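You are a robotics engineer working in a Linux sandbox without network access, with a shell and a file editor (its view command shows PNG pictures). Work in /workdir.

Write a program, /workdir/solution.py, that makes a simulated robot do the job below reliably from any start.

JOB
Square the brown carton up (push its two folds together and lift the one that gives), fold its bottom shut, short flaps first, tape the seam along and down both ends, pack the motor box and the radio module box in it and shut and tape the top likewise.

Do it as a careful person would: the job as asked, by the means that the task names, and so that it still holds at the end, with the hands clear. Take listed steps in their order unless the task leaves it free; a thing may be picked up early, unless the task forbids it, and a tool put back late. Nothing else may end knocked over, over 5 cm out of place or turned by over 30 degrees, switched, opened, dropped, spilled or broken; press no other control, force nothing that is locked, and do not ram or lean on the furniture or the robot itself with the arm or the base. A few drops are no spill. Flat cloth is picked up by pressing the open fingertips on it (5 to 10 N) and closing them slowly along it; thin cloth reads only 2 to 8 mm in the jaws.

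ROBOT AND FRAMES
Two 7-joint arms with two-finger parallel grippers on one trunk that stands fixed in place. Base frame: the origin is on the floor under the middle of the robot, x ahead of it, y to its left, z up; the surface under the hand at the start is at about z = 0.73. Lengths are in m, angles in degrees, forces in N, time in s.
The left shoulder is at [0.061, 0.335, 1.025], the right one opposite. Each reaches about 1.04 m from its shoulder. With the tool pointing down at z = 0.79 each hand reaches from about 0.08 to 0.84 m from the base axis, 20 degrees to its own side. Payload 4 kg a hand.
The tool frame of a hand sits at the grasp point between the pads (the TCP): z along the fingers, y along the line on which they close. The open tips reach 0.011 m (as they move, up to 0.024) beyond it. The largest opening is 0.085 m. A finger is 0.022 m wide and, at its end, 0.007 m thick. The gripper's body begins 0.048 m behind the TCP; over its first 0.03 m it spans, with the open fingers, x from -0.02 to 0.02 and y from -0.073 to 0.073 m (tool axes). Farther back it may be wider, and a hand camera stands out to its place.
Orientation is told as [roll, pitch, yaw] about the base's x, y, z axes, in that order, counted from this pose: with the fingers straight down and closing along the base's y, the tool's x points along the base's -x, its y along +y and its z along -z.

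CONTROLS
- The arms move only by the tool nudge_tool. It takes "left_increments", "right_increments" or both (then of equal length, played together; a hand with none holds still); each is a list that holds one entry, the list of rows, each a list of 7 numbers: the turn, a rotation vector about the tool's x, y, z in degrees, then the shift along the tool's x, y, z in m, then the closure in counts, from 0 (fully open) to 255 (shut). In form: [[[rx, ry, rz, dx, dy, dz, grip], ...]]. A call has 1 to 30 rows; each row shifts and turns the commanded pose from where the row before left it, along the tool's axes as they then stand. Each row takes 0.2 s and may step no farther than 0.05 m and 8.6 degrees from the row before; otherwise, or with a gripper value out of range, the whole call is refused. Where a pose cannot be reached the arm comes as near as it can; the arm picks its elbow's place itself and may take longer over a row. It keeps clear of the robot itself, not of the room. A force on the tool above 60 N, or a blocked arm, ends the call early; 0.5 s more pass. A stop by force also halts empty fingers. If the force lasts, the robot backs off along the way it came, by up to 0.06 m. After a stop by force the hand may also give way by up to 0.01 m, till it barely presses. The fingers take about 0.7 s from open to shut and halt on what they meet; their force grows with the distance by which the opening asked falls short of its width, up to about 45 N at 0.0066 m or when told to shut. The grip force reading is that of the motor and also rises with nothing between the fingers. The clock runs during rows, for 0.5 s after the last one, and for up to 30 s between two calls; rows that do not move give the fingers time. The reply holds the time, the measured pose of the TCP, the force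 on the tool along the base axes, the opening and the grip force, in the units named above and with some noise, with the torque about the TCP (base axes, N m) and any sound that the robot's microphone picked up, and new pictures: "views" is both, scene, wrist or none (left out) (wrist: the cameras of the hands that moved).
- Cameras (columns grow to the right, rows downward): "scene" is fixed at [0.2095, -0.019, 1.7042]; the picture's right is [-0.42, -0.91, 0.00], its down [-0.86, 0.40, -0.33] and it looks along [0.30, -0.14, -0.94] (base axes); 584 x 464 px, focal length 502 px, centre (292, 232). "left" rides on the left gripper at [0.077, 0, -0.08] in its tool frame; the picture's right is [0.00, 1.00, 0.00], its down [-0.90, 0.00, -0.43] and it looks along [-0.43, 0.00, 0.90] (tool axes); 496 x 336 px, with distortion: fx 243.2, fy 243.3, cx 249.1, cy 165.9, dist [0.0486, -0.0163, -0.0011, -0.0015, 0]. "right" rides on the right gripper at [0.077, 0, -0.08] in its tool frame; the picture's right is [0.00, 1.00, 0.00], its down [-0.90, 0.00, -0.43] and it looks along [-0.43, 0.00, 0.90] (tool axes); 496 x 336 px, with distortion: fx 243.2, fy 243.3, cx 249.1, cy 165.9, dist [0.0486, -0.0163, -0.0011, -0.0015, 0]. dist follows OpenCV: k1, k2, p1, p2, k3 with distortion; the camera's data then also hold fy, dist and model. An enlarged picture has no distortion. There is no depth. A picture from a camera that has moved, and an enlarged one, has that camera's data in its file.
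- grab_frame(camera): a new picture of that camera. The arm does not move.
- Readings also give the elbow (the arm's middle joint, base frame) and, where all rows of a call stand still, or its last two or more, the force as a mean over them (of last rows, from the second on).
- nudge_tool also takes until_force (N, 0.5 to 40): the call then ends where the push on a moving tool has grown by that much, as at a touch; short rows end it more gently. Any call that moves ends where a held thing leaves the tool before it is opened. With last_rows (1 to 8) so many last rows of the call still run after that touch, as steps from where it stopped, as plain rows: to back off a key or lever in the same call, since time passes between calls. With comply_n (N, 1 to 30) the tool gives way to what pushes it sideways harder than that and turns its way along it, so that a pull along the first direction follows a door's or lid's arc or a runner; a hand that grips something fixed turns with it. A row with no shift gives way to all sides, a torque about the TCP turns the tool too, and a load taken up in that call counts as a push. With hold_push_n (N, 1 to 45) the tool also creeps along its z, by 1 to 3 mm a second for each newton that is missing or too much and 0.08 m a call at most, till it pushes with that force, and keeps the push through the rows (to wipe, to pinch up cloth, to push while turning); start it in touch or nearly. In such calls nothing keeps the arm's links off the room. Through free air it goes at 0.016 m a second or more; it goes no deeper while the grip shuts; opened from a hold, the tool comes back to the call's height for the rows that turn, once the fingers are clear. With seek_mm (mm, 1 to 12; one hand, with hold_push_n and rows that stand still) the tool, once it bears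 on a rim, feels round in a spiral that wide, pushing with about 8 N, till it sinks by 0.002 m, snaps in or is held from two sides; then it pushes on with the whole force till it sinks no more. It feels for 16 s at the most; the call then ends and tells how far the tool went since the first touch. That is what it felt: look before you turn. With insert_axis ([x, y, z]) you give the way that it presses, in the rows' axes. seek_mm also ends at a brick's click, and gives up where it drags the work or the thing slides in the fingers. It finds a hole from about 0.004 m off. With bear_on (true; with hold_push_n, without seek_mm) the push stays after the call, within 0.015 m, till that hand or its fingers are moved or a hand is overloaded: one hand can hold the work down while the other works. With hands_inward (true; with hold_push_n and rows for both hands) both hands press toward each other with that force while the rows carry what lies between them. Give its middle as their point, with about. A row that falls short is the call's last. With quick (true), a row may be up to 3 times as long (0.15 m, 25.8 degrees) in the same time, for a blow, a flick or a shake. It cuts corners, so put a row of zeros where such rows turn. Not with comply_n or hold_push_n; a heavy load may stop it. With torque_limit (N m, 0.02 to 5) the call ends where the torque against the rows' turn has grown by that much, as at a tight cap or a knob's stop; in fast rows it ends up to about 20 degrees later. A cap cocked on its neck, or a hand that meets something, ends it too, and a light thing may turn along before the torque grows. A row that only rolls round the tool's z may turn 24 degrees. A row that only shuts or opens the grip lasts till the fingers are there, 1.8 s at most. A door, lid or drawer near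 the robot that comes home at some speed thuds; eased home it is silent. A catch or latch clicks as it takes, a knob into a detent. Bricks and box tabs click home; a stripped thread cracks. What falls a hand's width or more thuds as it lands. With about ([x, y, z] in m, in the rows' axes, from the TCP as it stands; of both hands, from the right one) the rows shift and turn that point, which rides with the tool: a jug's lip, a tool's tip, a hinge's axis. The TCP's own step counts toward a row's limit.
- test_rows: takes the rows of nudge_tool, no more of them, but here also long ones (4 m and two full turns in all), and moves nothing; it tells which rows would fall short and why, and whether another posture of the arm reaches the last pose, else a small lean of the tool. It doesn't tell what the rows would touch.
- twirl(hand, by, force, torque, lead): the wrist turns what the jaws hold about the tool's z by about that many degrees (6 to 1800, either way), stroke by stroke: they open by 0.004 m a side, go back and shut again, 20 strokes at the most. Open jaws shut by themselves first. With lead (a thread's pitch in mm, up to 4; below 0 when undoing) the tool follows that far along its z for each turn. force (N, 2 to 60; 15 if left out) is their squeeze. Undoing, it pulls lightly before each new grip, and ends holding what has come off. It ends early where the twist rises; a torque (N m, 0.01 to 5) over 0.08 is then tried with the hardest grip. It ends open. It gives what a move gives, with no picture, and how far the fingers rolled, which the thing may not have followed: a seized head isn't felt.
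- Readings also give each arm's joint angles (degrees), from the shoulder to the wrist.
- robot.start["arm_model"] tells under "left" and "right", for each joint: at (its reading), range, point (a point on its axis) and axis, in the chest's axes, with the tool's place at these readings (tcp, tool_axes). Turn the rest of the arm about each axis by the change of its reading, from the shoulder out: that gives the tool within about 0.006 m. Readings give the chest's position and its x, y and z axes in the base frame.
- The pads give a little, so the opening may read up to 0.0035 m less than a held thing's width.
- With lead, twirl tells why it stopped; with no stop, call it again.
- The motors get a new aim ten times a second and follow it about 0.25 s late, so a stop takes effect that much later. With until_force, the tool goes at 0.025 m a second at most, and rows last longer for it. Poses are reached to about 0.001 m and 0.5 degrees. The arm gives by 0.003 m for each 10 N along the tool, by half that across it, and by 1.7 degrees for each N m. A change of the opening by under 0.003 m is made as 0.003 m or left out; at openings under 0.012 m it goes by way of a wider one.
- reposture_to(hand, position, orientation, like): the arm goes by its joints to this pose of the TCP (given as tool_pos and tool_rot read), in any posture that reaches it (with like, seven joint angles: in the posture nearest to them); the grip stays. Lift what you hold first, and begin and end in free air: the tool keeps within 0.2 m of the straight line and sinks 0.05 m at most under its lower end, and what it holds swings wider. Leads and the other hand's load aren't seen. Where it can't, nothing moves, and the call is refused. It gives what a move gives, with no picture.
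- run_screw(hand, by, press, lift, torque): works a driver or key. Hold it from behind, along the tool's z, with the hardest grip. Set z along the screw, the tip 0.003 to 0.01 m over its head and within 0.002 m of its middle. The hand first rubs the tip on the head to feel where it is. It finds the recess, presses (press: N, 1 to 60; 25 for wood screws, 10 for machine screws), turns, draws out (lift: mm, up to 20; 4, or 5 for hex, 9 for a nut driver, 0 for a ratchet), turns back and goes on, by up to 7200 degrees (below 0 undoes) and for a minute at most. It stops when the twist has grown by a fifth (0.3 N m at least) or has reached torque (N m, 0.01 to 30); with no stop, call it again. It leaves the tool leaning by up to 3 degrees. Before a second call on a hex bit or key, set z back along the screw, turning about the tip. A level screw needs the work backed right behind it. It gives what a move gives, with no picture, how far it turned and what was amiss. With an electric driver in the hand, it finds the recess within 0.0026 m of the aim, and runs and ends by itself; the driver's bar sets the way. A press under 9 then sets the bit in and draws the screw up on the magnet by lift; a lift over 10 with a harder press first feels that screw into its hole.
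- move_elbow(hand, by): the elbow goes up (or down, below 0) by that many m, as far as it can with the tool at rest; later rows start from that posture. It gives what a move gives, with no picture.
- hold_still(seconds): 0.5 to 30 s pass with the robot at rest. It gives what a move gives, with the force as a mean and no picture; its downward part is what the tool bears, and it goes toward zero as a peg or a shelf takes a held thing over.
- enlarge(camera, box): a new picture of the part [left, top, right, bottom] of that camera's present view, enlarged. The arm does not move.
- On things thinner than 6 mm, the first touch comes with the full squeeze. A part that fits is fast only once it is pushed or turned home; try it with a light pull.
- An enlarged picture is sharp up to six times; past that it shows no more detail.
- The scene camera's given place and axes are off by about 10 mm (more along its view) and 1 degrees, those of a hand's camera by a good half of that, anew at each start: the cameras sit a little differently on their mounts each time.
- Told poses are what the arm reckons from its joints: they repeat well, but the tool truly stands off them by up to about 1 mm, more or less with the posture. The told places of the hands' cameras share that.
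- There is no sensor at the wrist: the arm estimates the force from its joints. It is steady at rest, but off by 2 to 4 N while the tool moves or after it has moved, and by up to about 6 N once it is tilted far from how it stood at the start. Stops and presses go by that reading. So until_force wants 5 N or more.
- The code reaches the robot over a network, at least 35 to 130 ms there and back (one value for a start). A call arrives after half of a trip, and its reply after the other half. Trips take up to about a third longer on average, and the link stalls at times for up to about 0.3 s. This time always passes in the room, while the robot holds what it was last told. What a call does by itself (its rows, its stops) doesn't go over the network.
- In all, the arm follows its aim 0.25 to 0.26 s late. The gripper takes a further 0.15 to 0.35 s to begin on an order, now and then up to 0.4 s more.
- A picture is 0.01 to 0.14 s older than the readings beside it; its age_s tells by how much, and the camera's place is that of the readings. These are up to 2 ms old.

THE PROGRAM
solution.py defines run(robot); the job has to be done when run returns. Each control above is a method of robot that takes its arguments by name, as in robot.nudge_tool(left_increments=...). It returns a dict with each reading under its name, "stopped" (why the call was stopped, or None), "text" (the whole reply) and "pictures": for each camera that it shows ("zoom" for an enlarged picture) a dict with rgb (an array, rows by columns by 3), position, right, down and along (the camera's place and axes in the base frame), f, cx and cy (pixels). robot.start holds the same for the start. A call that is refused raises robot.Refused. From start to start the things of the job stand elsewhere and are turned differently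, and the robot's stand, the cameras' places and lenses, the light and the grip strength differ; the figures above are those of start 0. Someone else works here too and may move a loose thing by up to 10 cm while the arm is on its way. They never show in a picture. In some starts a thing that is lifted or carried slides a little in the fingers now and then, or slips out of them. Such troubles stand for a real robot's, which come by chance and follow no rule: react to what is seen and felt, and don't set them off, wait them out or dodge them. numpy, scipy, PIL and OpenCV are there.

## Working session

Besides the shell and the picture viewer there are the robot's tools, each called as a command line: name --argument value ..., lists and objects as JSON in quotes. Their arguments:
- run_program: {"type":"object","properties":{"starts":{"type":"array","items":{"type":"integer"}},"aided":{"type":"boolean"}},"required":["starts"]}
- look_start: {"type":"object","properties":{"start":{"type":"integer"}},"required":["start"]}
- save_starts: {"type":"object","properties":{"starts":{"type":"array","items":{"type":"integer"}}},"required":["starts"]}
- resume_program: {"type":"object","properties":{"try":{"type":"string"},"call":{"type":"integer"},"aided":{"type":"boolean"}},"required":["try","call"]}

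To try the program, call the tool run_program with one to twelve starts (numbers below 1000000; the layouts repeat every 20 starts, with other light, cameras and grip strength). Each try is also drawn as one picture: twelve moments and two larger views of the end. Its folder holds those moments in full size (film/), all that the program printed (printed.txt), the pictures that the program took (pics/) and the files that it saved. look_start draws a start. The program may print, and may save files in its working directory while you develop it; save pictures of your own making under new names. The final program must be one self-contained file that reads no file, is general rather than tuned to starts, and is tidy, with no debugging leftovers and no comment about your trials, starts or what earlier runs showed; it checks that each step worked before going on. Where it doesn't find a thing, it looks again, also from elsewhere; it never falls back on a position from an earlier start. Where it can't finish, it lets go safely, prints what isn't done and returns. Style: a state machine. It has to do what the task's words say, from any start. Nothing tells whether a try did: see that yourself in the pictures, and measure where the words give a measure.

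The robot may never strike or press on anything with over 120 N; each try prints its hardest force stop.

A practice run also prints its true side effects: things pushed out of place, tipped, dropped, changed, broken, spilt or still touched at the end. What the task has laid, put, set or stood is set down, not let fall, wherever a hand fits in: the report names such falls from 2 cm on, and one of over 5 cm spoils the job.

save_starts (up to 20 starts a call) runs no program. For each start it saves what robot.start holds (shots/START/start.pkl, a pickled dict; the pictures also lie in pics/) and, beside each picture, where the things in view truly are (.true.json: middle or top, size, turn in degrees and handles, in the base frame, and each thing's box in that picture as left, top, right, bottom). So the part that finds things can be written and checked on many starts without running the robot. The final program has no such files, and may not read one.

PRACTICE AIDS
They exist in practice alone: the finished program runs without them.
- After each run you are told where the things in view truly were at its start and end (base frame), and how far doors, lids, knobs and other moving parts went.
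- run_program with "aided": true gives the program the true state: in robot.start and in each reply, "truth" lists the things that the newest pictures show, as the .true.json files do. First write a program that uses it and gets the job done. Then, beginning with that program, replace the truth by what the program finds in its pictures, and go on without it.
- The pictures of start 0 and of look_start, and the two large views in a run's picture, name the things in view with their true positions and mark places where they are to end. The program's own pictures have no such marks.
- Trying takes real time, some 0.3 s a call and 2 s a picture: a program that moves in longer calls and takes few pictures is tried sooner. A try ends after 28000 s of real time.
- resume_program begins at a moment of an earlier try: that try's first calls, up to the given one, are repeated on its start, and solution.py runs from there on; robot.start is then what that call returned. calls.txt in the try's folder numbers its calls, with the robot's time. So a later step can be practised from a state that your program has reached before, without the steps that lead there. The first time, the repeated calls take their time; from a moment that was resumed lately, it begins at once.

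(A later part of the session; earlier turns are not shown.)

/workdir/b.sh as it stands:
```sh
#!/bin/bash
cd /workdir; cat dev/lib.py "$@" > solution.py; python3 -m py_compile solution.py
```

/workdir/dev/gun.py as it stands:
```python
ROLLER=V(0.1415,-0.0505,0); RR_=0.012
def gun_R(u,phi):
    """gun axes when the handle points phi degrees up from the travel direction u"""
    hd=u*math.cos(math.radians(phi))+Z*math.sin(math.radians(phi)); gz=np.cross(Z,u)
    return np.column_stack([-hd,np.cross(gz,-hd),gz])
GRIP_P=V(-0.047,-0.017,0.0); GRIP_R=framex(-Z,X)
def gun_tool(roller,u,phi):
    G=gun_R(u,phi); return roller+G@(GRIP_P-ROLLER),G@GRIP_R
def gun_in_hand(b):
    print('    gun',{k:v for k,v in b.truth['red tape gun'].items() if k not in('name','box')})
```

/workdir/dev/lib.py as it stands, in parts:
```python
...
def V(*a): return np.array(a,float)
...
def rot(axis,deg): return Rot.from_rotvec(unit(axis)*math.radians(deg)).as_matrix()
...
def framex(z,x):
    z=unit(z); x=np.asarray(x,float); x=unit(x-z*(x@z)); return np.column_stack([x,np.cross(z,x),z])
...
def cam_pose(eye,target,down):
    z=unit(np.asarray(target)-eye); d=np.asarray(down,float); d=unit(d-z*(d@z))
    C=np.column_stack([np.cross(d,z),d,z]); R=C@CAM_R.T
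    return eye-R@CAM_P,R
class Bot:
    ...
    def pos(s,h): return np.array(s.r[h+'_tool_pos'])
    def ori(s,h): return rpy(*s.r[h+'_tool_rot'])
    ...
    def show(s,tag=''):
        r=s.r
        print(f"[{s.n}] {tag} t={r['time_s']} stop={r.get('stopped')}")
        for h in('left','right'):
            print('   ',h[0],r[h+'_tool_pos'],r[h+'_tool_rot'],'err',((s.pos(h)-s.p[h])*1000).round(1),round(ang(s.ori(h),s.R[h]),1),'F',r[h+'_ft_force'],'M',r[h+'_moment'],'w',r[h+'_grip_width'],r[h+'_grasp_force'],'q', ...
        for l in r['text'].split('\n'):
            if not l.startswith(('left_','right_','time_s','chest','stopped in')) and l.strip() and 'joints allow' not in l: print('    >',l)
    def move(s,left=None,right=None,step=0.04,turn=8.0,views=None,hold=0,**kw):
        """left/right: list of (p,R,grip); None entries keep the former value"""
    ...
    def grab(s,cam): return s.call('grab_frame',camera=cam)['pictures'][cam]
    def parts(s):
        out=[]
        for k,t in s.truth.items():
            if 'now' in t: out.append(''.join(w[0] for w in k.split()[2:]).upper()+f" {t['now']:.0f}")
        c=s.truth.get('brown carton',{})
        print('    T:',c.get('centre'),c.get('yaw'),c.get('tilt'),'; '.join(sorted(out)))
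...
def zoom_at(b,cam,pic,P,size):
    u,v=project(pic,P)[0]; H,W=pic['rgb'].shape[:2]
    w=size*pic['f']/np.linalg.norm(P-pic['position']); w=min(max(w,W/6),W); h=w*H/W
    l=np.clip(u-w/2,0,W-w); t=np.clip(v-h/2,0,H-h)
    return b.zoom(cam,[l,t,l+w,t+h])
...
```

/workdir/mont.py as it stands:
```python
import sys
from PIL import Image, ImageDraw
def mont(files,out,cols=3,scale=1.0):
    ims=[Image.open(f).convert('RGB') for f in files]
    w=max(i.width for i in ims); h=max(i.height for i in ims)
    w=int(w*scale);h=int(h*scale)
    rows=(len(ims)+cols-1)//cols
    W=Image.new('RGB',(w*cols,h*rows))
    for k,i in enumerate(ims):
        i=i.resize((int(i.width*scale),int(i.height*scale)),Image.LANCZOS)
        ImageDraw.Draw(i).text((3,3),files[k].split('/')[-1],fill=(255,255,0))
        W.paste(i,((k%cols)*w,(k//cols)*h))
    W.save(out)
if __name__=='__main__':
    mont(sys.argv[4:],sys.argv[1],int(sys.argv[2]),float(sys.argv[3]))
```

View /workdir/view/m.png

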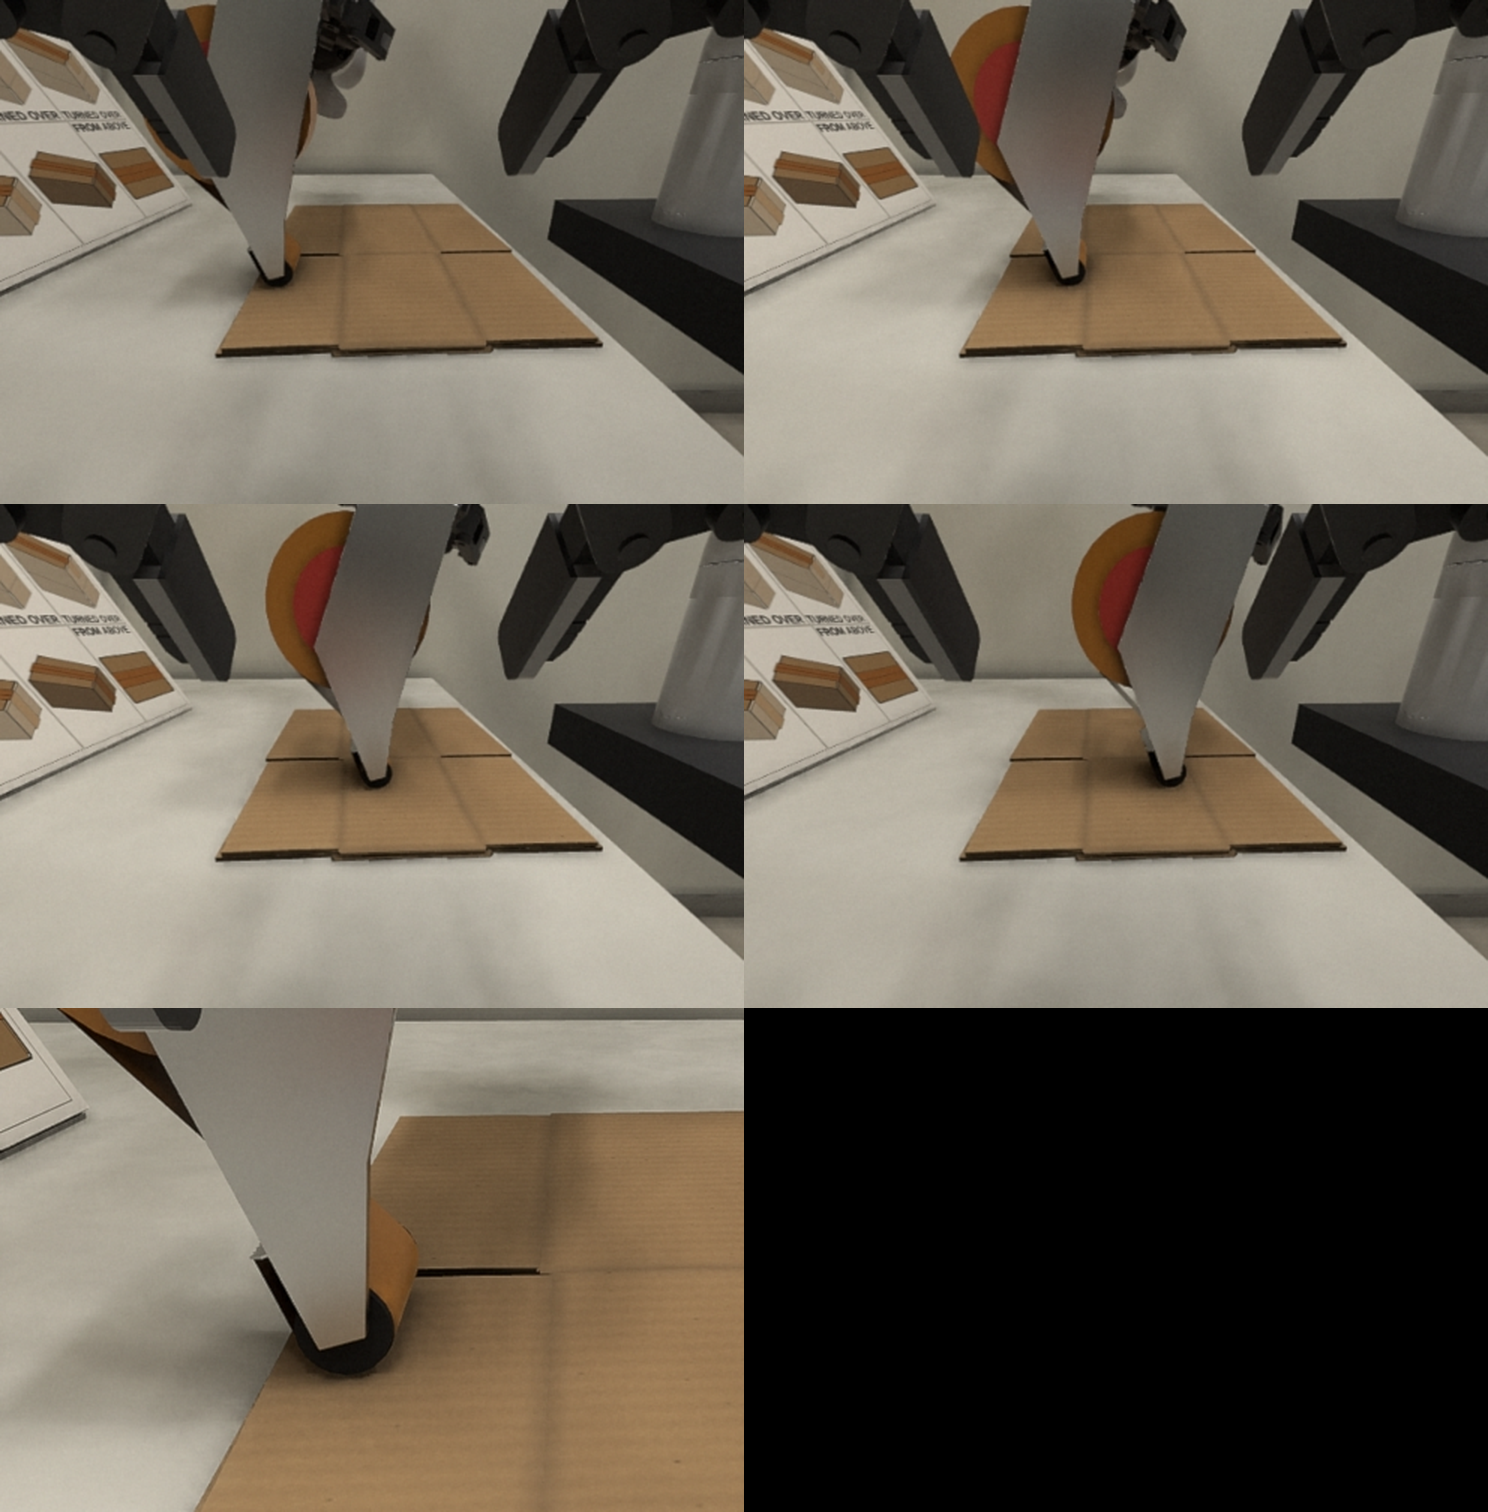

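```bash
cd /workdir; cat >> dev/gun.py <<'EOF'
def roller_now(b):
    G=b.ori('right')@GRIP_R.T; return b.pos('right')+G@(ROLLER-GRIP_P)
EOF
cat > dev/e3.py <<'EOF'
def run(robot):
    b=Bot(robot); b.g['right']=255
    u=rot(Z,2)@-X
    def look():
        ro=roller_now(b); print('    roller',ro)
        zoom_at(b,'left',b.grab('left'),ro-0.03*u,0.25); b.parts()
    b.move(left=cam_pose(V(0.52,0.0,0.87),V(0.45,-0.2,0.74),Z)); b.show(); look()
    for k in range(3):
        b.move(right=(b.p['right']+0.015*Z,),step=0.005,hold=3); b.show('lift'); look()
    zoom_at(b,'scene',b.grab('scene'),V(0.45,-0.2,0.74),0.3)
EOF
./b.sh dev/gun.py dev/e3.py
```

```text
(no output)
```

resume_program --try "011_start0" --call 19 --aided true

```text
start 0: the program ran to its end; ended at 55 s after 14 calls; force stops 0; side effects: tape gun is still touched; picture: runs/012_start0/film.png
truly, at the start (base frame, m): brown carton middle [0.425, -0.204, 0.732], turned -88.0 degrees; motor box middle [0.496, 0.079, 0.75], turned 68.0 degrees; brown carton inside top [0.383, -0.205, 0.803], turned -88.0 degrees; radio module box middle [0.693, 0.027, 0.746], turned 99.0 degrees; brown carton back wall middle [0.429, -0.344, 0.741], turned to 178.0 degrees (shut 90.0, open 0.0); brown carton back top flap middle [0.513, -0.342, 0.741], turned to 0.0 degrees (shut 90.0, open 0.0); brown carton front top flap middle [0.509, -0.202, 0.732], turned to 0.0 degrees (shut 90.0, open 0.0); brown carton back bottom flap middle [0.345, -0.346, 0.741], turned to 0.0 degrees (shut 90.0, open 0.0); brown carton left wall middle [0.424, -0.174, 0.738], turned to 2.0 degrees (shut 90.0, open 0.0); brown carton left top flap middle [0.504, -0.172, 0.738], turned to 0.0 degrees (shut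 90.0, open 0.0); folded orange t-shirt middle [0.49, 0.268, 0.761], turned -89.0 degrees; brown carton front bottom flap middle [0.341, -0.206, 0.732], turned to 0.0 degrees (shut 90.0, open 0.0); brown carton left bottom flap middle [0.345, -0.176, 0.738], turned to 0.0 degrees (shut 90.0, open 0.0); carton leaflet middle [0.827, -0.284, 0.863], turned -94.0 degrees; red tape gun middle [0.511, -0.629, 0.759], turned 0.0 degrees
truly, at the end (base frame, m): brown carton middle [0.425, -0.204, 0.732], turned -88.0 degrees; motor box middle [0.496, 0.079, 0.75], turned 68.0 degrees; brown carton inside top [0.383, -0.205, 0.803], turned -88.0 degrees; radio module box middle [0.693, 0.027, 0.746], turned 99.0 degrees; red tape gun middle [0.399, -0.205, 0.945], turned 0.0 degrees; brown carton left top flap middle [0.504, -0.172, 0.738], turned to 0.3 degrees (shut 90.0, open 0.0); brown carton left wall middle [0.424, -0.174, 0.738], turned to 2.0 degrees (shut 90.0, open 0.0); brown carton front top flap middle [0.509, -0.202, 0.732], turned to 0.0 degrees (shut 90.0, open 0.0); brown carton left bottom flap middle [0.344, -0.176, 0.738], turned to 0.0 degrees (shut 90.0, open 0.0); brown carton front bottom flap middle [0.341, -0.206, 0.732], turned to 0.0 degrees (shut 90.0, open 0.0); brown carton back top flap middle [0.513, -0.342, 0.741], turned to 0.0 degrees (shut 90.0, open 0.0); brown carton back wall middle [0.429, -0.344, 0.741], turned to 178.0 degrees (shut 90.0, open 0.0); brown carton back bottom flap middle [0.345, -0.346, 0.741], turned to 0.0 degrees (shut 90.0, open 0.0); folded orange t-shirt middle [0.49, 0.268, 0.761], turned -89.0 degrees; carton leaflet middle [0.827, -0.284, 0.863], turned -94.0 degrees
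truly, parts that move: brown carton back wall turns from 90 (shut) to 0 (open) degrees: 178 at the start, 178 to 178 on the way, 178 at the end; brown carton back top flap turns from 90 (shut) to 0 (open) degrees: 0 at the start, 0 to 0 on the way, 0 at the end; brown carton front top flap turns from 90 (shut) to 0 (open) degrees: 0 at the start, 0 to 0 on the way, 0 at the end; brown carton back bottom flap turns from 90 (shut) to 0 (open) degrees: 0 at the start, 0 to 0 on the way, 0 at the end; brown carton left wall turns from 90 (shut) to 0 (open) degrees: 2 at the start, 2 to 2 on the way, 2 at the end; brown carton left top flap turns from 90 (shut) to 0 (open) degrees: 0 at the start, 0 to 0.5 on the way, 0.3 at the end; brown carton front bottom flap turns from 90 (shut) to 0 (open) degrees: 0 at the start, 0 to 0 on the way, 0 at the end; brown carton left bottom flap turns from 90 (shut) to 0 (open) degrees: 0 at the start, 0 to 0 on the way, 0 at the end
[1]  t=47.5 stop=None
    l [0.4838, -0.1021, 0.8439] [-0.1, -32.7, -109.4] err [-0.5 -0.1 -0.8] 0.3 F [-1.4, 1.3, 0.2] M [-0.18, -0.11, -0.02] w 0.0851 0.1 q [26, 48, -5, 82, -38, 50, -75]
    r [0.3668, -0.2053, 0.941] [-89.6, -69.2, -178.2] err [-0.1  0.2 -0.1] 0.0 F [2.7, 1.1, 6.1] M [0.17, -0.65, 0.33] w 0.0221 44.6 q [-35, 57, -7, 120, -55, 86, 15]
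    roller [ 0.4024 -0.2044  0.7529]
    T: [0.425, -0.204, 0.732] -88.0 0 BBF 0; BTF 0; BW 178; FBF 0; FTF 0; LBF 0; LTF 0; LW 2
[4] lift t=49.6 stop=None
    l [0.484, -0.1018, 0.8443] [0.0, -32.8, -109.3] err [-0.3  0.2 -0.4] 0.1 F [-1.2, 1.5, 0.5] M [-0.27, -0.06, -0.02] w 0.0851 0.1 q [26, 48, -5, 82, -38, 50, -75]
    r [0.3668, -0.2056, 0.9529] [-89.2, -70.0, -178.7] err [-0.1 -0.1 -3.2] 0.8 F [-0.3, 0.5, -4.4] M [0.09, -0.33, -0.3] w 0.0221 45.0 q [-35, 55, -6, 120, -56, 87, 13]
    roller [ 0.3998 -0.2053  0.7643]
    T: [0.425, -0.204, 0.732] -88.0 0 BBF 0; BTF 0; BW 178; FBF 0; FTF 0; LBF 0; LTF 0; LW 2
[7] lift t=51.8 stop=None
    l [0.484, -0.1018, 0.8443] [0.0, -32.8, -109.3] err [-0.3  0.2 -0.4] 0.1 F [-1.2, 1.5, 0.5] M [-0.27, -0.06, -0.02] w 0.0851 0.1 q [26, 48, -5, 82, -38, 50, -75]
    r [0.3669, -0.2058, 0.9676] [-89.2, -70.0, -178.7] err [ 0.  -0.3 -3.5] 0.8 F [1.3, 0.7, -4.8] M [0.15, -0.17, -0.07] w 0.0221 44.6 q [-35, 52, -7, 121, -56, 88, 11]
    roller [ 0.3999 -0.2055  0.779 ]
    T: [0.425, -0.204, 0.732] -88.0 0 BBF 0; BTF 0; BW 178; FBF 0; FTF 0; LBF 0; LTF 0; LW 2
[10] lift t=53.9 stop=None
    l [0.484, -0.1019, 0.8443] [0.0, -32.8, -109.3] err [-0.3  0.1 -0.4] 0.1 F [-1.2, 1.4, 0.5] M [-0.26, -0.06, -0.01] w 0.0851 0.1 q [26, 48, -5, 82, -38, 50, -75]
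    r [0.3671, -0.2053, 0.9833] [-89.2, -70.0, -178.7] err [ 0.2  0.2 -2.8] 0.8 F [1.4, 0.5, -4.5] M [0.4, 0.01, 0.0] w 0.0221 44.7 q [-35, 50, -7, 121, -56, 89, 9]
    roller [ 0.4001 -0.205   0.7947]
    T: [0.425, -0.204, 0.732] -88.0 0 BBF 0; BTF 0; BW 178; FBF 0; FTF 0; LBF 0; LTF 0; LW 2
```

```bash
cd /workdir; cat > last.sh <<'EOF'
#!/bin/bash
ls -d /workdir/runs/* | tail -1
EOF
chmod +x last.sh; R=$(./last.sh); python3 mont.py view/m.png 3 1 $(ls $R/pics/*zoom.png | tail -5)
```

```text
(no output)
```

View /workdir/view/m.png

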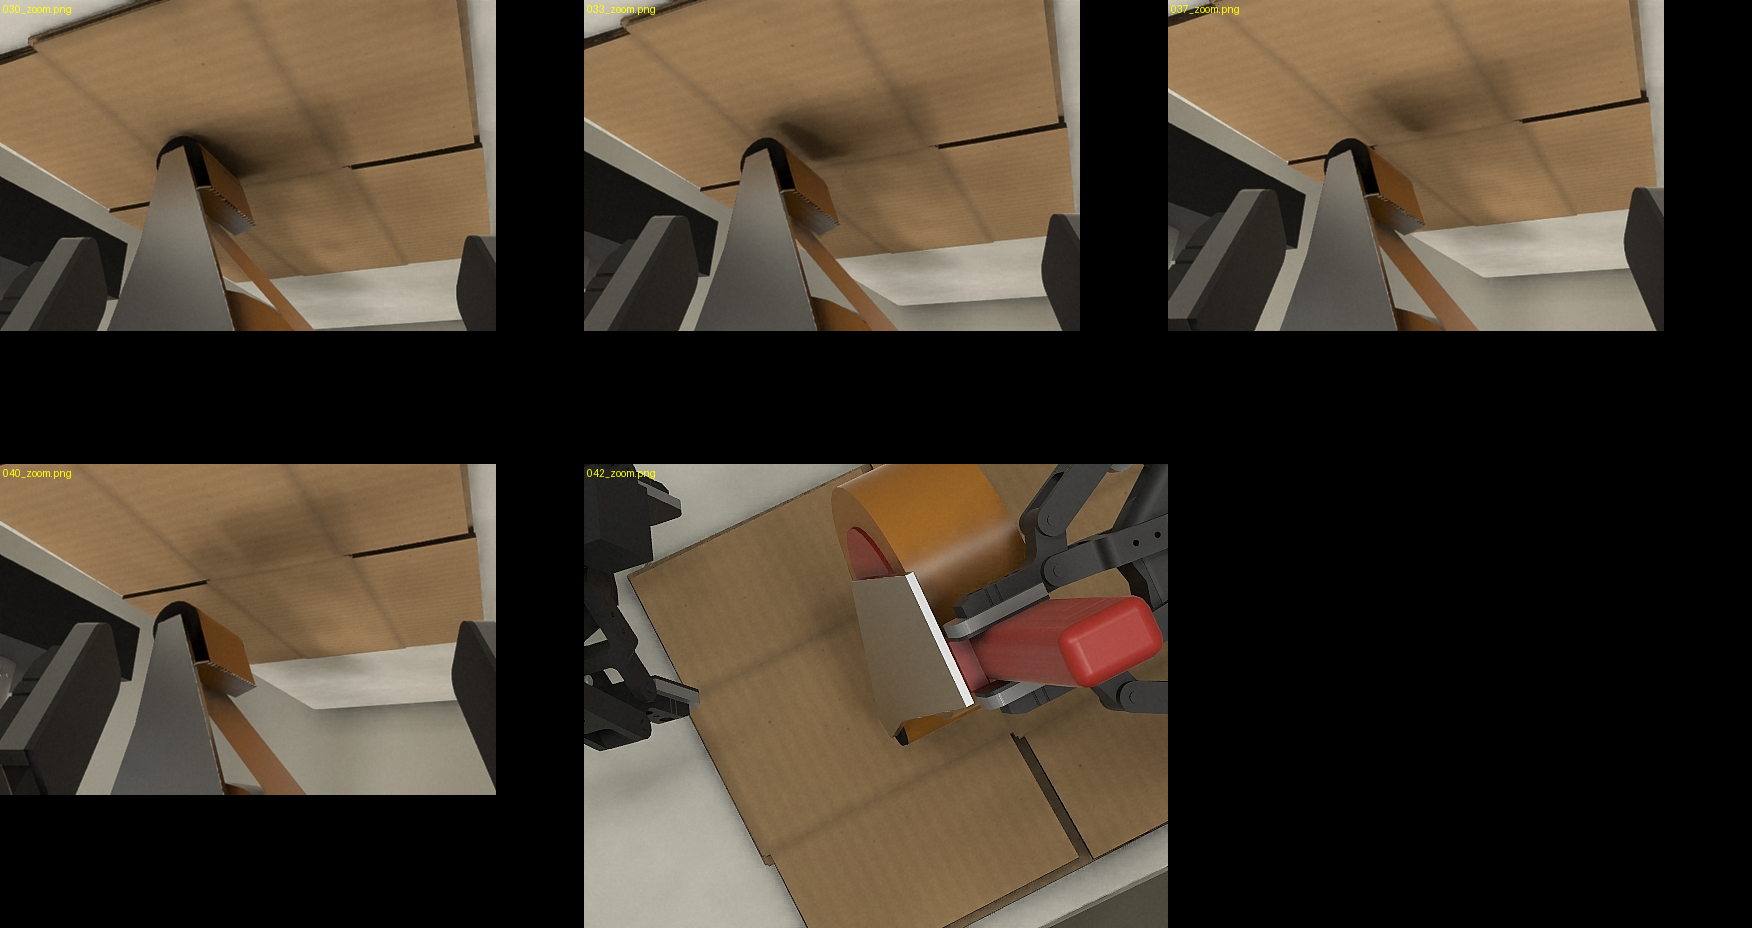

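```bash
cd /workdir; cat > dev/e3.py <<'EOF'
def run(robot):
    b=Bot(robot); b.g['right']=255
    u=rot(Z,2)@-X
    def look():
        ro=roller_now(b); print('    roller',ro)
        zoom_at(b,'left',b.grab('left'),ro-0.03*u,0.25); gun_in_hand(b)
    b.move(left=cam_pose(V(0.52,0.0,0.87),V(0.45,-0.2,0.74),Z)); b.show()
    for phi,dz in((80,0.009),(122,0.006),(40,0.012)):
        b.move(right=gun_tool(V(0.51,-0.2,0.77),u,phi),step=0.02,turn=5)
        b.move(right=gun_tool(V(0.51,-0.2,0.752-dz),u,phi),step=0.003,hold=6); b.show('press %d'%phi)
        b.move(right=(b.p['right']+0.06*u,),step=0.003); b.show('drag'); look()
        b.move(right=(b.p['right']+0.03*Z,),step=0.005); b.show('lift'); look()
EOF
./b.sh dev/gun.py dev/e3.py
```

```text
(no output)
```

resume_program --try "011_start0" --call 8 --aided true

```text
start 0: the program ran to its end; ended at 76 s after 25 calls; force stops 0; side effects: tape gun is still touched; picture: runs/013_start0/film.png
truly, at the start (base frame, m): brown carton middle [0.425, -0.204, 0.732], turned -88.0 degrees; motor box middle [0.496, 0.079, 0.75], turned 68.0 degrees; brown carton inside top [0.383, -0.205, 0.803], turned -88.0 degrees; radio module box middle [0.693, 0.027, 0.746], turned 99.0 degrees; brown carton back wall middle [0.429, -0.344, 0.741], turned to 178.0 degrees (shut 90.0, open 0.0); brown carton back top flap middle [0.513, -0.342, 0.741], turned to 0.0 degrees (shut 90.0, open 0.0); brown carton front top flap middle [0.509, -0.202, 0.732], turned to 0.0 degrees (shut 90.0, open 0.0); brown carton back bottom flap middle [0.345, -0.346, 0.741], turned to 0.0 degrees (shut 90.0, open 0.0); brown carton left wall middle [0.424, -0.174, 0.738], turned to 2.0 degrees (shut 90.0,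 open 0.0); brown carton left top flap middle [0.504, -0.172, 0.738], turned to 0.0 degrees (shut 90.0, open 0.0); folded orange t-shirt middle [0.49, 0.268, 0.761], turned -89.0 degrees; brown carton front bottom flap middle [0.341, -0.206, 0.732], turned to 0.0 degrees (shut 90.0, open 0.0); brown carton left bottom flap middle [0.345, -0.176, 0.738], turned to 0.0 degrees (shut 90.0, open 0.0); carton leaflet middle [0.827, -0.284, 0.863], turned -94.0 degrees; red tape gun middle [0.511, -0.629, 0.759], turned 0.0 degrees
truly, at the end (base frame, m): brown carton middle [0.425, -0.204, 0.732], turned -88.0 degrees; motor box middle [0.496, 0.079, 0.75], turned 68.0 degrees; brown carton inside top [0.383, -0.205, 0.803], turned -88.0 degrees; radio module box middle [0.693, 0.027, 0.746], turned 99.0 degrees; red tape gun middle [0.37, -0.211, 0.905], turned -8.0 degrees; brown carton left top flap middle [0.504, -0.172, 0.738], turned to 0.3 degrees (shut 90.0, open 0.0); brown carton left wall middle [0.424, -0.174, 0.738], turned to 2.0 degrees (shut 90.0, open 0.0); brown carton front top flap middle [0.509, -0.202, 0.732], turned to 0.0 degrees (shut 90.0, open 0.0); brown carton left bottom flap middle [0.344, -0.176, 0.738], turned to 0.0 degrees (shut 90.0, open 0.0); brown carton front bottom flap middle [0.341, -0.207, 0.732], turned to 0.0 degrees (shut 90.0, open 0.0); brown carton back bottom flap middle [0.345, -0.346, 0.741], turned to 0.0 degrees (shut 90.0, open 0.0); brown carton back wall middle [0.429, -0.344, 0.741], turned to 178.0 degrees (shut 90.0, open 0.0); brown carton back top flap middle [0.513, -0.342, 0.741], turned to 0.0 degrees (shut 90.0, open 0.0); folded orange t-shirt middle [0.49, 0.268, 0.761], turned -89.0 degrees; carton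 leaflet middle [0.827, -0.284, 0.863], turned -94.0 degrees
truly, parts that move: brown carton back wall turns from 90 (shut) to 0 (open) degrees: 178 at the start, 178 to 178 on the way, 178 at the end; brown carton back top flap turns from 90 (shut) to 0 (open) degrees: 0 at the start, 0 to 0 on the way, 0 at the end; brown carton front top flap turns from 90 (shut) to 0 (open) degrees: 0 at the start, 0 to 0.1 on the way, 0 at the end; brown carton back bottom flap turns from 90 (shut) to 0 (open) degrees: 0 at the start, 0 to 0 on the way, 0 at the end; brown carton left wall turns from 90 (shut) to 0 (open) degrees: 2 at the start, 2 to 2 on the way, 2 at the end; brown carton left top flap turns from 90 (shut) to 0 (open) degrees: 0 at the start, 0 to 0.5 on the way, 0.3 at the end; brown carton front bottom flap turns from 90 (shut) to 0 (open) degrees: 0 at the start, 0 to 0 on the way, 0 at the end; brown carton left bottom flap turns from 90 (shut) to 0 (open) degrees: 0 at the start, 0 to 0 on the way, 0 at the end
6, 0.7, -0.1] M [-0.08, -0.1, 0.02] w 0.0851 0.1 q [26, 47, -5, 82, -38, 49, -75]
    r [0.5786, -0.1972, 0.8887] [90.1, -56.2, 1.8] err [0.3 0.4 0.6] 1.8 F [1.8, 0.3, 3.6] M [0.41, 0.51, -0.13] w 0.0221 45.1 q [-20, 71, -3, 78, -70, 98, -63]
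    roller [ 0.446  -0.2014  0.7507]
    gun {'centre': [0.567, -0.2, 0.841], 'size': [0.307, 0.125, 0.058], 'yaw': -173.0, 'tilt': 87, 'foot_top_z': [0.678, 1.004], 'handles': [[0.606, -0.193, 0.928]]}
[15] lift t=61.0 stop=None
    l [0.4841, -0.1017, 0.8452] [0.2, -32.8, -109.1] err [-0.2  0.3  0.5] 0.4 F [-0.6, 0.7, 0.0] M [-0.08, -0.11, 0.02] w 0.0851 0.1 q [26, 47, -5, 82, -38, 49, -75]
    r [0.5783, -0.1973, 0.9156] [89.6, -57.7, 2.2] err [ 0.   0.3 -2.5] 0.4 F [1.7, 0.9, -4.0] M [0.14, -0.43, 0.06] w 0.0221 44.3 q [-20, 68, -3, 79, -70, 98, -63]
    roller [ 0.4493 -0.202   0.7742]
    gun {'centre': [0.569, -0.2, 0.868], 'size': [0.307, 0.125, 0.058], 'yaw': -172.0, 'tilt': 87, 'foot_top_z': [0.704, 1.032], 'handles': [[0.605, -0.194, 0.956]]}
[19] press 40 t=69.3 stop=None
    l [0.484, -0.1016, 0.8453] [0.2, -32.8, -109.1] err [-0.3  0.4  0.6] 0.4 F [0.3, 2.5, -0.1] M [-0.18, -0.12, -0.06] w 0.0851 0.1 q [26, 47, -5, 82, -38, 49, -75]
    r [0.3878, -0.2047, 0.8894] [-89.9, -38.2, -177.7] err [ 0.6 -0.4  2.6] 1.8 F [-0.2, 0.8, 5.8] M [0.28, -1.38, 0.09] w 0.0221 44.7 q [-37, 66, -12, 113, -54, 81, 44]
[20] drag t=74.0 stop=None
    l [0.484, -0.1016, 0.8452] [0.2, -32.8, -109.1] err [-0.3  0.4  0.5] 0.4 F [0.3, 2.6, -0.2] M [-0.2, -0.12, -0.07] w 0.0851 0.1 q [26, 47, -5, 82, -38, 49, -75]
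    r [0.3281, -0.2069, 0.8893] [-89.9, -38.1, -177.7] err [ 0.9 -0.5  2.5] 1.9 F [2.5, -0.6, 4.2] M [0.32, -1.1, 0.15] w 0.0221 45.3 q [-41, 66, -10, 122, -50, 77, 52]
    roller [ 0.4557 -0.2018  0.7466]
    gun {'centre': [0.37, -0.21, 0.879], 'size': [0.307, 0.125, 0.058], 'yaw': -8.0, 'tilt': 85, 'foot_top_z': [0.735, 1.024], 'handles': [[0.286, -0.201, 0.922]]}
[23] lift t=76.0 stop=None
    l [0.4841, -0.1017, 0.8452] [0.2, -32.8, -109.1] err [-0.2  0.3  0.5] 0.4 F [0.3, 2.6, -0.1] M [-0.18, -0.12, -0.07] w 0.0851 0.1 q [26, 47, -5, 82, -38, 49, -75]
    r [0.328, -0.2072, 0.916] [-89.7, -40.4, -178.0] err [ 0.8 -0.8 -0.8] 0.5 F [1.5, 0.4, -5.0] M [0.27, 0.06, -0.06] w 0.0221 44.7 q [-41, 61, -10, 124, -51, 79, 48]
    roller [ 0.4498 -0.2031  0.7683]
    gun {'centre': [0.37, -0.211, 0.905], 'size': [0.307, 0.125, 0.058], 'yaw': -8.0, 'tilt': 84, 'foot_top_z': [0.756, 1.053], 'handles': [[0.287, -0.201, 0.951]]}
```

```bash
cd /workdir; R=$(./last.sh); python3 mont.py view/m.png 3 1 $(ls $R/pics/*zoom.png | tail -6); grep -v "^    l" $R/printed.txt | cut -c1-170 | head -14
```

```text
[1]  t=35.7 stop=None
    r [0.4865, -0.201, 0.9675] [-89.7, -69.9, -178.3] err [ 0.  -0.2  0. ] 0.0 F [0.3, -0.8, -3.6] M [0.09, -0.23, -0.04] w 0.0221 44.6 q [-28, 57, -9, 100, -63, 92, -3]
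[3] press 80 t=40.9 stop=None
    r [0.5098, -0.1979, 0.9432] [-92.8, -79.9, -175.0] err [-0.5  2.1  8.7] 0.6 F [0.9, 1.3, 15.6] M [0.18, -0.02, 0.25] w 0.0221 45.0 q [-26, 61, -8, 94, -64, 93, -14]
[4] drag t=45.5 stop=None
    r [0.4499, -0.2007, 0.9427] [-93.0, -78.9, -174.9] err [-0.4  1.4  8.2] 1.2 F [3.5, 0.9, 15.7] M [0.39, -0.62, 0.14] w 0.0221 45.4 q [-29, 59, -7, 106, -61, 91, -5]
    roller [ 0.4532 -0.1986  0.7513]
    gun {'centre': [0.476, -0.201, 0.901], 'size': [0.307, 0.125, 0.058], 'yaw': -11.0, 'tilt': 88, 'foot_top_z': [0.737, 1.065], 'handles': [[0.441, -0.198, 0.989]]}
[7] lift t=47.7 stop=None
    r [0.4494, -0.203, 0.9636] [-89.3, -80.2, -178.6] err [-0.9 -0.9 -0.9] 0.3 F [0.7, 0.0, -5.2] M [0.28, -0.23, -0.18] w 0.0221 45.0 q [-29, 55, -7, 107, -61, 92, -8]
    roller [ 0.4485 -0.2034  0.7721]
    gun {'centre': [0.475, -0.204, 0.921], 'size': [0.307, 0.125, 0.058], 'yaw': -16.0, 'tilt': 87, 'foot_top_z': [0.758, 1.084], 'handles': [[0.441, -0.2, 1.01]]}
[11] press 122 t=54.2 stop=None
    r [0.6381, -0.1957, 0.8895] [90.2, -56.4, 1.7] err [-0.1 -0.2  1.4] 1.6 F [1.2, 1.4, 3.1] M [0.22, 0.47, 0.1] w 0.0221 44.8 q [-18, 76, -5, 63, -72, 99, -73]
```

View /workdir/view/m.png

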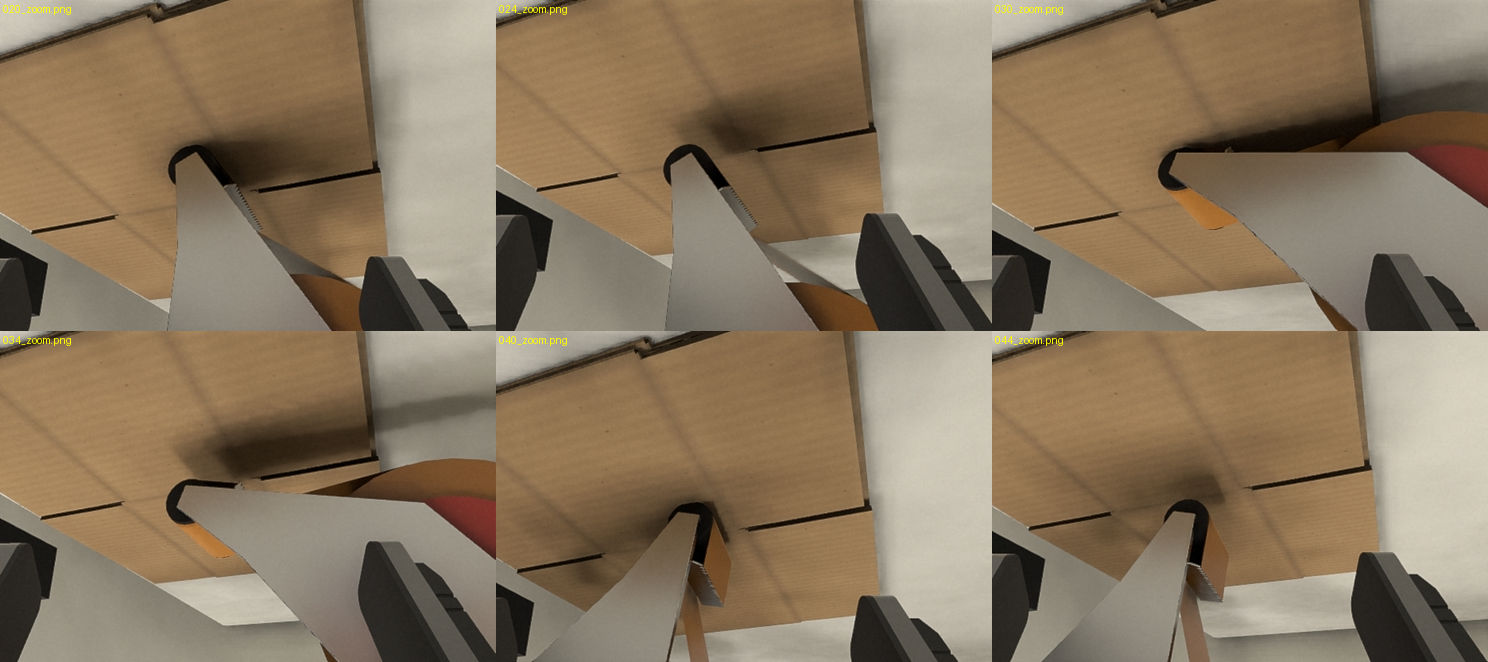

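```bash
cd /workdir; cat > dev/st.py <<'EOF'
TZ=0.73
def sind(a): return math.sin(math.radians(a))
def cosd(a): return math.cos(math.radians(a))
def width_of(g): return max(0.0,0.0853*(1-g/255))
def tip_of(g): return 0.024-0.0567+math.sqrt(0.057**2-(width_of(g)/2-0.006)**2)
def edge_hand(edge,out,lean,g,up=Z):
    """hand whose inner fingertip edge is at edge; it leans toward out, camera outside"""
    R=framex(-up*cosd(lean)-out*sind(lean),out*cosd(lean)-up*sind(lean))
    return edge+0.011*R[:,0]-tip_of(g)*R[:,2],R,g
EOF
cat > dev/e2.py <<'EOF'
def run(robot):
    b=Bot(robot); b.g={'left':110,'right':110}
    u=rot(Z,-88)@X; v=np.cross(Z,u)
    c=V(0.425,-0.204,0.73); Lf=c-0.1*u; Rf=c+0.24*u; Hh=c+0.1*u+0.0035*Z
    I=np.interp
    def poses(a):
        pre=I(a,[0,1,2,6,10,20,30,50,70],[2,10,15,15,12,8,5,2,1])/1000
        d=-u*cosd(a)+Z*sind(a); n=-u*sind(a)-Z*cosd(a)
        lean=I(a,[20,60,110,145],[0,35,35,25])
        r=I(a,[0,40,60,90,110,145],[0.2,0.2,0.195,0.18,0.165,0.135])
        off=I(a,[0,20,40,60],[0.0015,0.004,0.006,0.0035])
        eL=Hh+r*d+off*n+pre*u
        lr=I(a,[65,110],[0,45]); h=0.002+0.022*sind(lr)
        eR=Rf+Z*h-pre*u+u*(I(a,[0,90],[0,0.0035])+max(0,-h*cosd(a)/max(sind(a),0.1)))
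        k=max(0,a-110); eR=eR+u*min(k,15)*0.008+Z*min(k,15)*0.012
        return edge_hand(eL,-u,lean,110),edge_hand(eR,u,lr,110)
    def go(al,**k):
        P=[poses(a) for a in al]
        r=b.move(left=[p[0] for p in P],right=[p[1] for p in P],hold=3,views='scene',**k); b.show('a=%s'%al[-1]); b.parts()
    go([0],step=0.003)
    go([0.3,0.6,1,1.5,2,3,4,5,6,7,8,9,10,12,14,16,18,20])
    go(np.arange(22,61,2))
    go(np.arange(62,91,2))
    go(np.arange(92,111,2))
    go(np.arange(112,131,2))
    go(np.arange(132,147,2))
    for al in (np.arange(144,119,-2),np.arange(118,99,-2),np.arange(98,77,-2)):
        b.move(left=[edge_hand(Hh+0.135*(-u*cosd(a)+Z*sind(a))+0.0035*(-u*sind(a)-Z*cosd(a)),-u,25,110) for a in al],hold=2,views='scene'); b.show('back %d'%al[-1]); b.parts()
EOF
./b.sh dev/st.py dev/e2.py
```

```text
(no output)
```

resume_program --try "005_start0" --call 7 --aided true

```text
start 0: the program ran to its end; ended at 68 s after 10 calls; force stops 1, the hardest at 60 N; side effects: none; picture: runs/014_start0/film.png
truly, at the start (base frame, m): brown carton middle [0.425, -0.204, 0.732], turned -88.0 degrees; motor box middle [0.496, 0.079, 0.75], turned 68.0 degrees; brown carton inside top [0.383, -0.205, 0.803], turned -88.0 degrees; radio module box middle [0.693, 0.027, 0.746], turned 99.0 degrees; brown carton back wall middle [0.429, -0.344, 0.741], turned to 178.0 degrees (shut 90.0, open 0.0); brown carton back top flap middle [0.513, -0.342, 0.741], turned to 0.0 degrees (shut 90.0, open 0.0); brown carton front top flap middle [0.509, -0.202, 0.732], turned to 0.0 degrees (shut 90.0, open 0.0); brown carton back bottom flap middle [0.345, -0.346, 0.741], turned to 0.0 degrees (shut 90.0, open 0.0); brown carton left wall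 middle [0.424, -0.174, 0.738], turned to 2.0 degrees (shut 90.0, open 0.0); brown carton left top flap middle [0.504, -0.172, 0.738], turned to 0.0 degrees (shut 90.0, open 0.0); folded orange t-shirt middle [0.49, 0.268, 0.761], turned -89.0 degrees; brown carton front bottom flap middle [0.341, -0.206, 0.732], turned to 0.0 degrees (shut 90.0, open 0.0); brown carton left bottom flap middle [0.345, -0.176, 0.738], turned to 0.0 degrees (shut 90.0, open 0.0); carton leaflet middle [0.827, -0.284, 0.863], turned -94.0 degrees; red tape gun middle [0.511, -0.629, 0.759], turned 0.0 degrees
truly, at the end (base frame, m): brown carton middle [0.425, -0.328, 0.732], turned -87.0 degrees; motor box middle [0.496, 0.079, 0.75], turned 68.0 degrees; brown carton inside top [0.383, -0.33, 0.804], turned -87.0 degrees; radio module box middle [0.693, 0.027, 0.746], turned 99.0 degrees; brown carton right wall middle [0.434, -0.487, 0.771], turned to 33.5 degrees (shut 90.0, open 0.0); brown carton back wall middle [0.432, -0.445, 0.813], turned to 146.5 degrees (shut 90.0, open 0.0); brown carton left wall middle [0.423, -0.285, 0.774], turned to 33.5 degrees (shut 90.0, open 0.0); brown carton right bottom flap middle [0.354, -0.491, 0.771], turned to 0.5 degrees (shut 90.0, open 0.0); brown carton right top flap middle [0.514, -0.483, 0.771], turned to 0.1 degrees (shut 90.0, open 0.0); brown carton back bottom flap middle [0.348, -0.449, 0.813], turned to 0.0 degrees (shut 90.0, open 0.0); brown carton back top flap middle [0.515, -0.44, 0.813], turned to 0.2 degrees (shut 90.0, open 0.0); brown carton left top flap middle [0.503, -0.281, 0.774], turned to 0.1 degrees (shut 90.0, open 0.0); brown carton left bottom flap middle [0.343, -0.29, 0.774], turned to 0.1 degrees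 (shut 90.0, open 0.0); red tape gun middle [0.511, -0.629, 0.759], turned -1.0 degrees; brown carton front top flap middle [0.509, -0.323, 0.732], turned to -0.0 degrees (shut 90.0, open 0.0); brown carton front bottom flap middle [0.342, -0.333, 0.732], turned to -0.0 degrees (shut 90.0, open 0.0)
truly, parts that move: brown carton back wall turns from 90 (shut) to 0 (open) degrees: 178 at the start, 102.8 to 178 on the way, 146.5 at the end; brown carton back top flap turns from 90 (shut) to 0 (open) degrees: 0 at the start, 0 to 0.2 on the way, 0.2 at the end; brown carton front top flap turns from 90 (shut) to 0 (open) degrees: 0 at the start, 0 to 0 on the way, -0 at the end; brown carton back bottom flap turns from 90 (shut) to 0 (open) degrees: 0 at the start, 0 to 0 on the way, 0 at the end; brown carton left wall turns from 90 (shut) to 0 (open) degrees: 2 at the start, 2 to 77.2 on the way, 33.5 at the end; brown carton left top flap turns from 90 (shut) to 0 (open) degrees: 0 at the start, 0 to 0.1 on the way, 0.1 at the end; brown carton front bottom flap turns from 90 (shut) to 0 (open) degrees: 0 at the start, 0 to 0 on the way, -0 at the end; brown carton left bottom flap turns from 90 (shut) to 0 (open) degrees: 0 at the start, 0 to 0.1 on the way, 0.1 at the end
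commanded pose is now the measured one
    l [0.4324, -0.3564, 0.8862] [0.1, -32.7, -88.3] err [0. 0. 0.] 0.0 F [0.0, 2.7, -0.2] M [-0.18, 0.03, -0.15] w 0.0485 0.1 q [47, 56, -18, 56, -3, 40, -143]
    r [0.4323, -0.5303, 0.8483] [0.6, -45.9, 92.7] err [0. 0. 0.] 0.0 F [0.9, 0.1, -1.0] M [0.4, -0.24, 0.04] w 0.0479 0.1 q [-71, 65, -50, 77, 8, 81, -59]
    > the right forearm leant on something, up to 102 N
    > hardest press of base, trunk or arm so far: 82 N
    > stops so far: 2, the hardest at 60 N
    T: [0.432, -0.426, 0.946] 92.0 115 BBF 0; BTF 0; BW 127; FBF 0; FTF 0; LBF 0; LTF 0; LW 53; RBF 0; RTF 0; RW 53
[8] back 120 t=61.8 stop=None
    l [0.4295, -0.3489, 0.8671] [-0.2, -24.9, -88.0] err [-0.6  0.5  0.3] 0.2 F [-0.7, 1.2, -0.4] M [-0.09, -0.32, -0.13] w 0.0485 0.1 q [51, 59, -12, 48, -2, 51, -146]
    r [0.4323, -0.53, 0.8486] [0.6, -46.0, 92.7] err [0.  0.3 0.3] 0.1 F [0.3, 0.1, -0.4] M [0.33, -0.34, -0.12] w 0.0485 0.1 q [-71, 65, -50, 77, 8, 81, -59]
    > the right forearm leant on something, up to 18 N
    > hardest press of base, trunk or arm so far: 82 N
    > stops so far: 2, the hardest at 60 N
    T: [0.429, -0.375, 0.913] -88.0 77 BBF 0; BTF 0; BW 139; FBF 0; FTF 0; LBF 0; LTF 0; LW 41; RBF 0; RTF 0; RW 41
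[9] back 100 t=64.8 stop=None
    l [0.4281, -0.3048, 0.8816] [-0.2, -25.0, -88.0] err [-0.4  0.2 -0.1] 0.2 F [0.2, 1.0, 0.2] M [0.01, -0.36, -0.09] w 0.0485 0.1 q [48, 53, -13, 60, -3, 46, -144]
    r [0.4323, -0.53, 0.8486] [0.6, -46.0, 92.7] err [0.  0.3 0.3] 0.1 F [0.5, 0.0, -0.4] M [0.36, -0.3, -0.12] w 0.0485 0.1 q [-71, 65, -50, 77, 8, 81, -59]
    > the right forearm leant on something, up to 11 N
    > hardest press of base, trunk or arm so far: 82 N
    > stops so far: 2, the hardest at 60 N
    T: [0.428, -0.352, 0.891] -88.0 70 BBF 0; BTF 0; BW 138; FBF 0; FTF 0; LBF 0; LTF 0; LW 42; RBF 0; RTF 0; RW 42
[10] back 78 t=68.1 stop=None
    l [0.4263, -0.253, 0.8797] [-0.2, -24.9, -88.0] err [-0.4  0.5  0.2] 0.2 F [0.1, 0.3, 0.5] M [0.08, -0.07, -0.18] w 0.0485 0.0 q [42, 48, -16, 72, -3, 40, -141]
    r [0.4323, -0.53, 0.8486] [0.6, -46.0, 92.7] err [0.  0.3 0.3] 0.1 F [0.3, -0.1, -0.3] M [0.35, -0.31, -0.14] w 0.0485 0.1 q [-71, 65, -50, 77, 8, 81, -59]
    > the right forearm leant on something, up to 12 N
    > hardest press of base, trunk or arm so far: 82 N
    > stops so far: 2, the hardest at 60 N
    T: [0.425, -0.328, 0.732] -87.0 0 BBF 0; BTF 0; BW 146; FBF -0; FTF -0; LBF 0; LTF 0; LW 34; RBF 0; RTF 0; RW 34
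```

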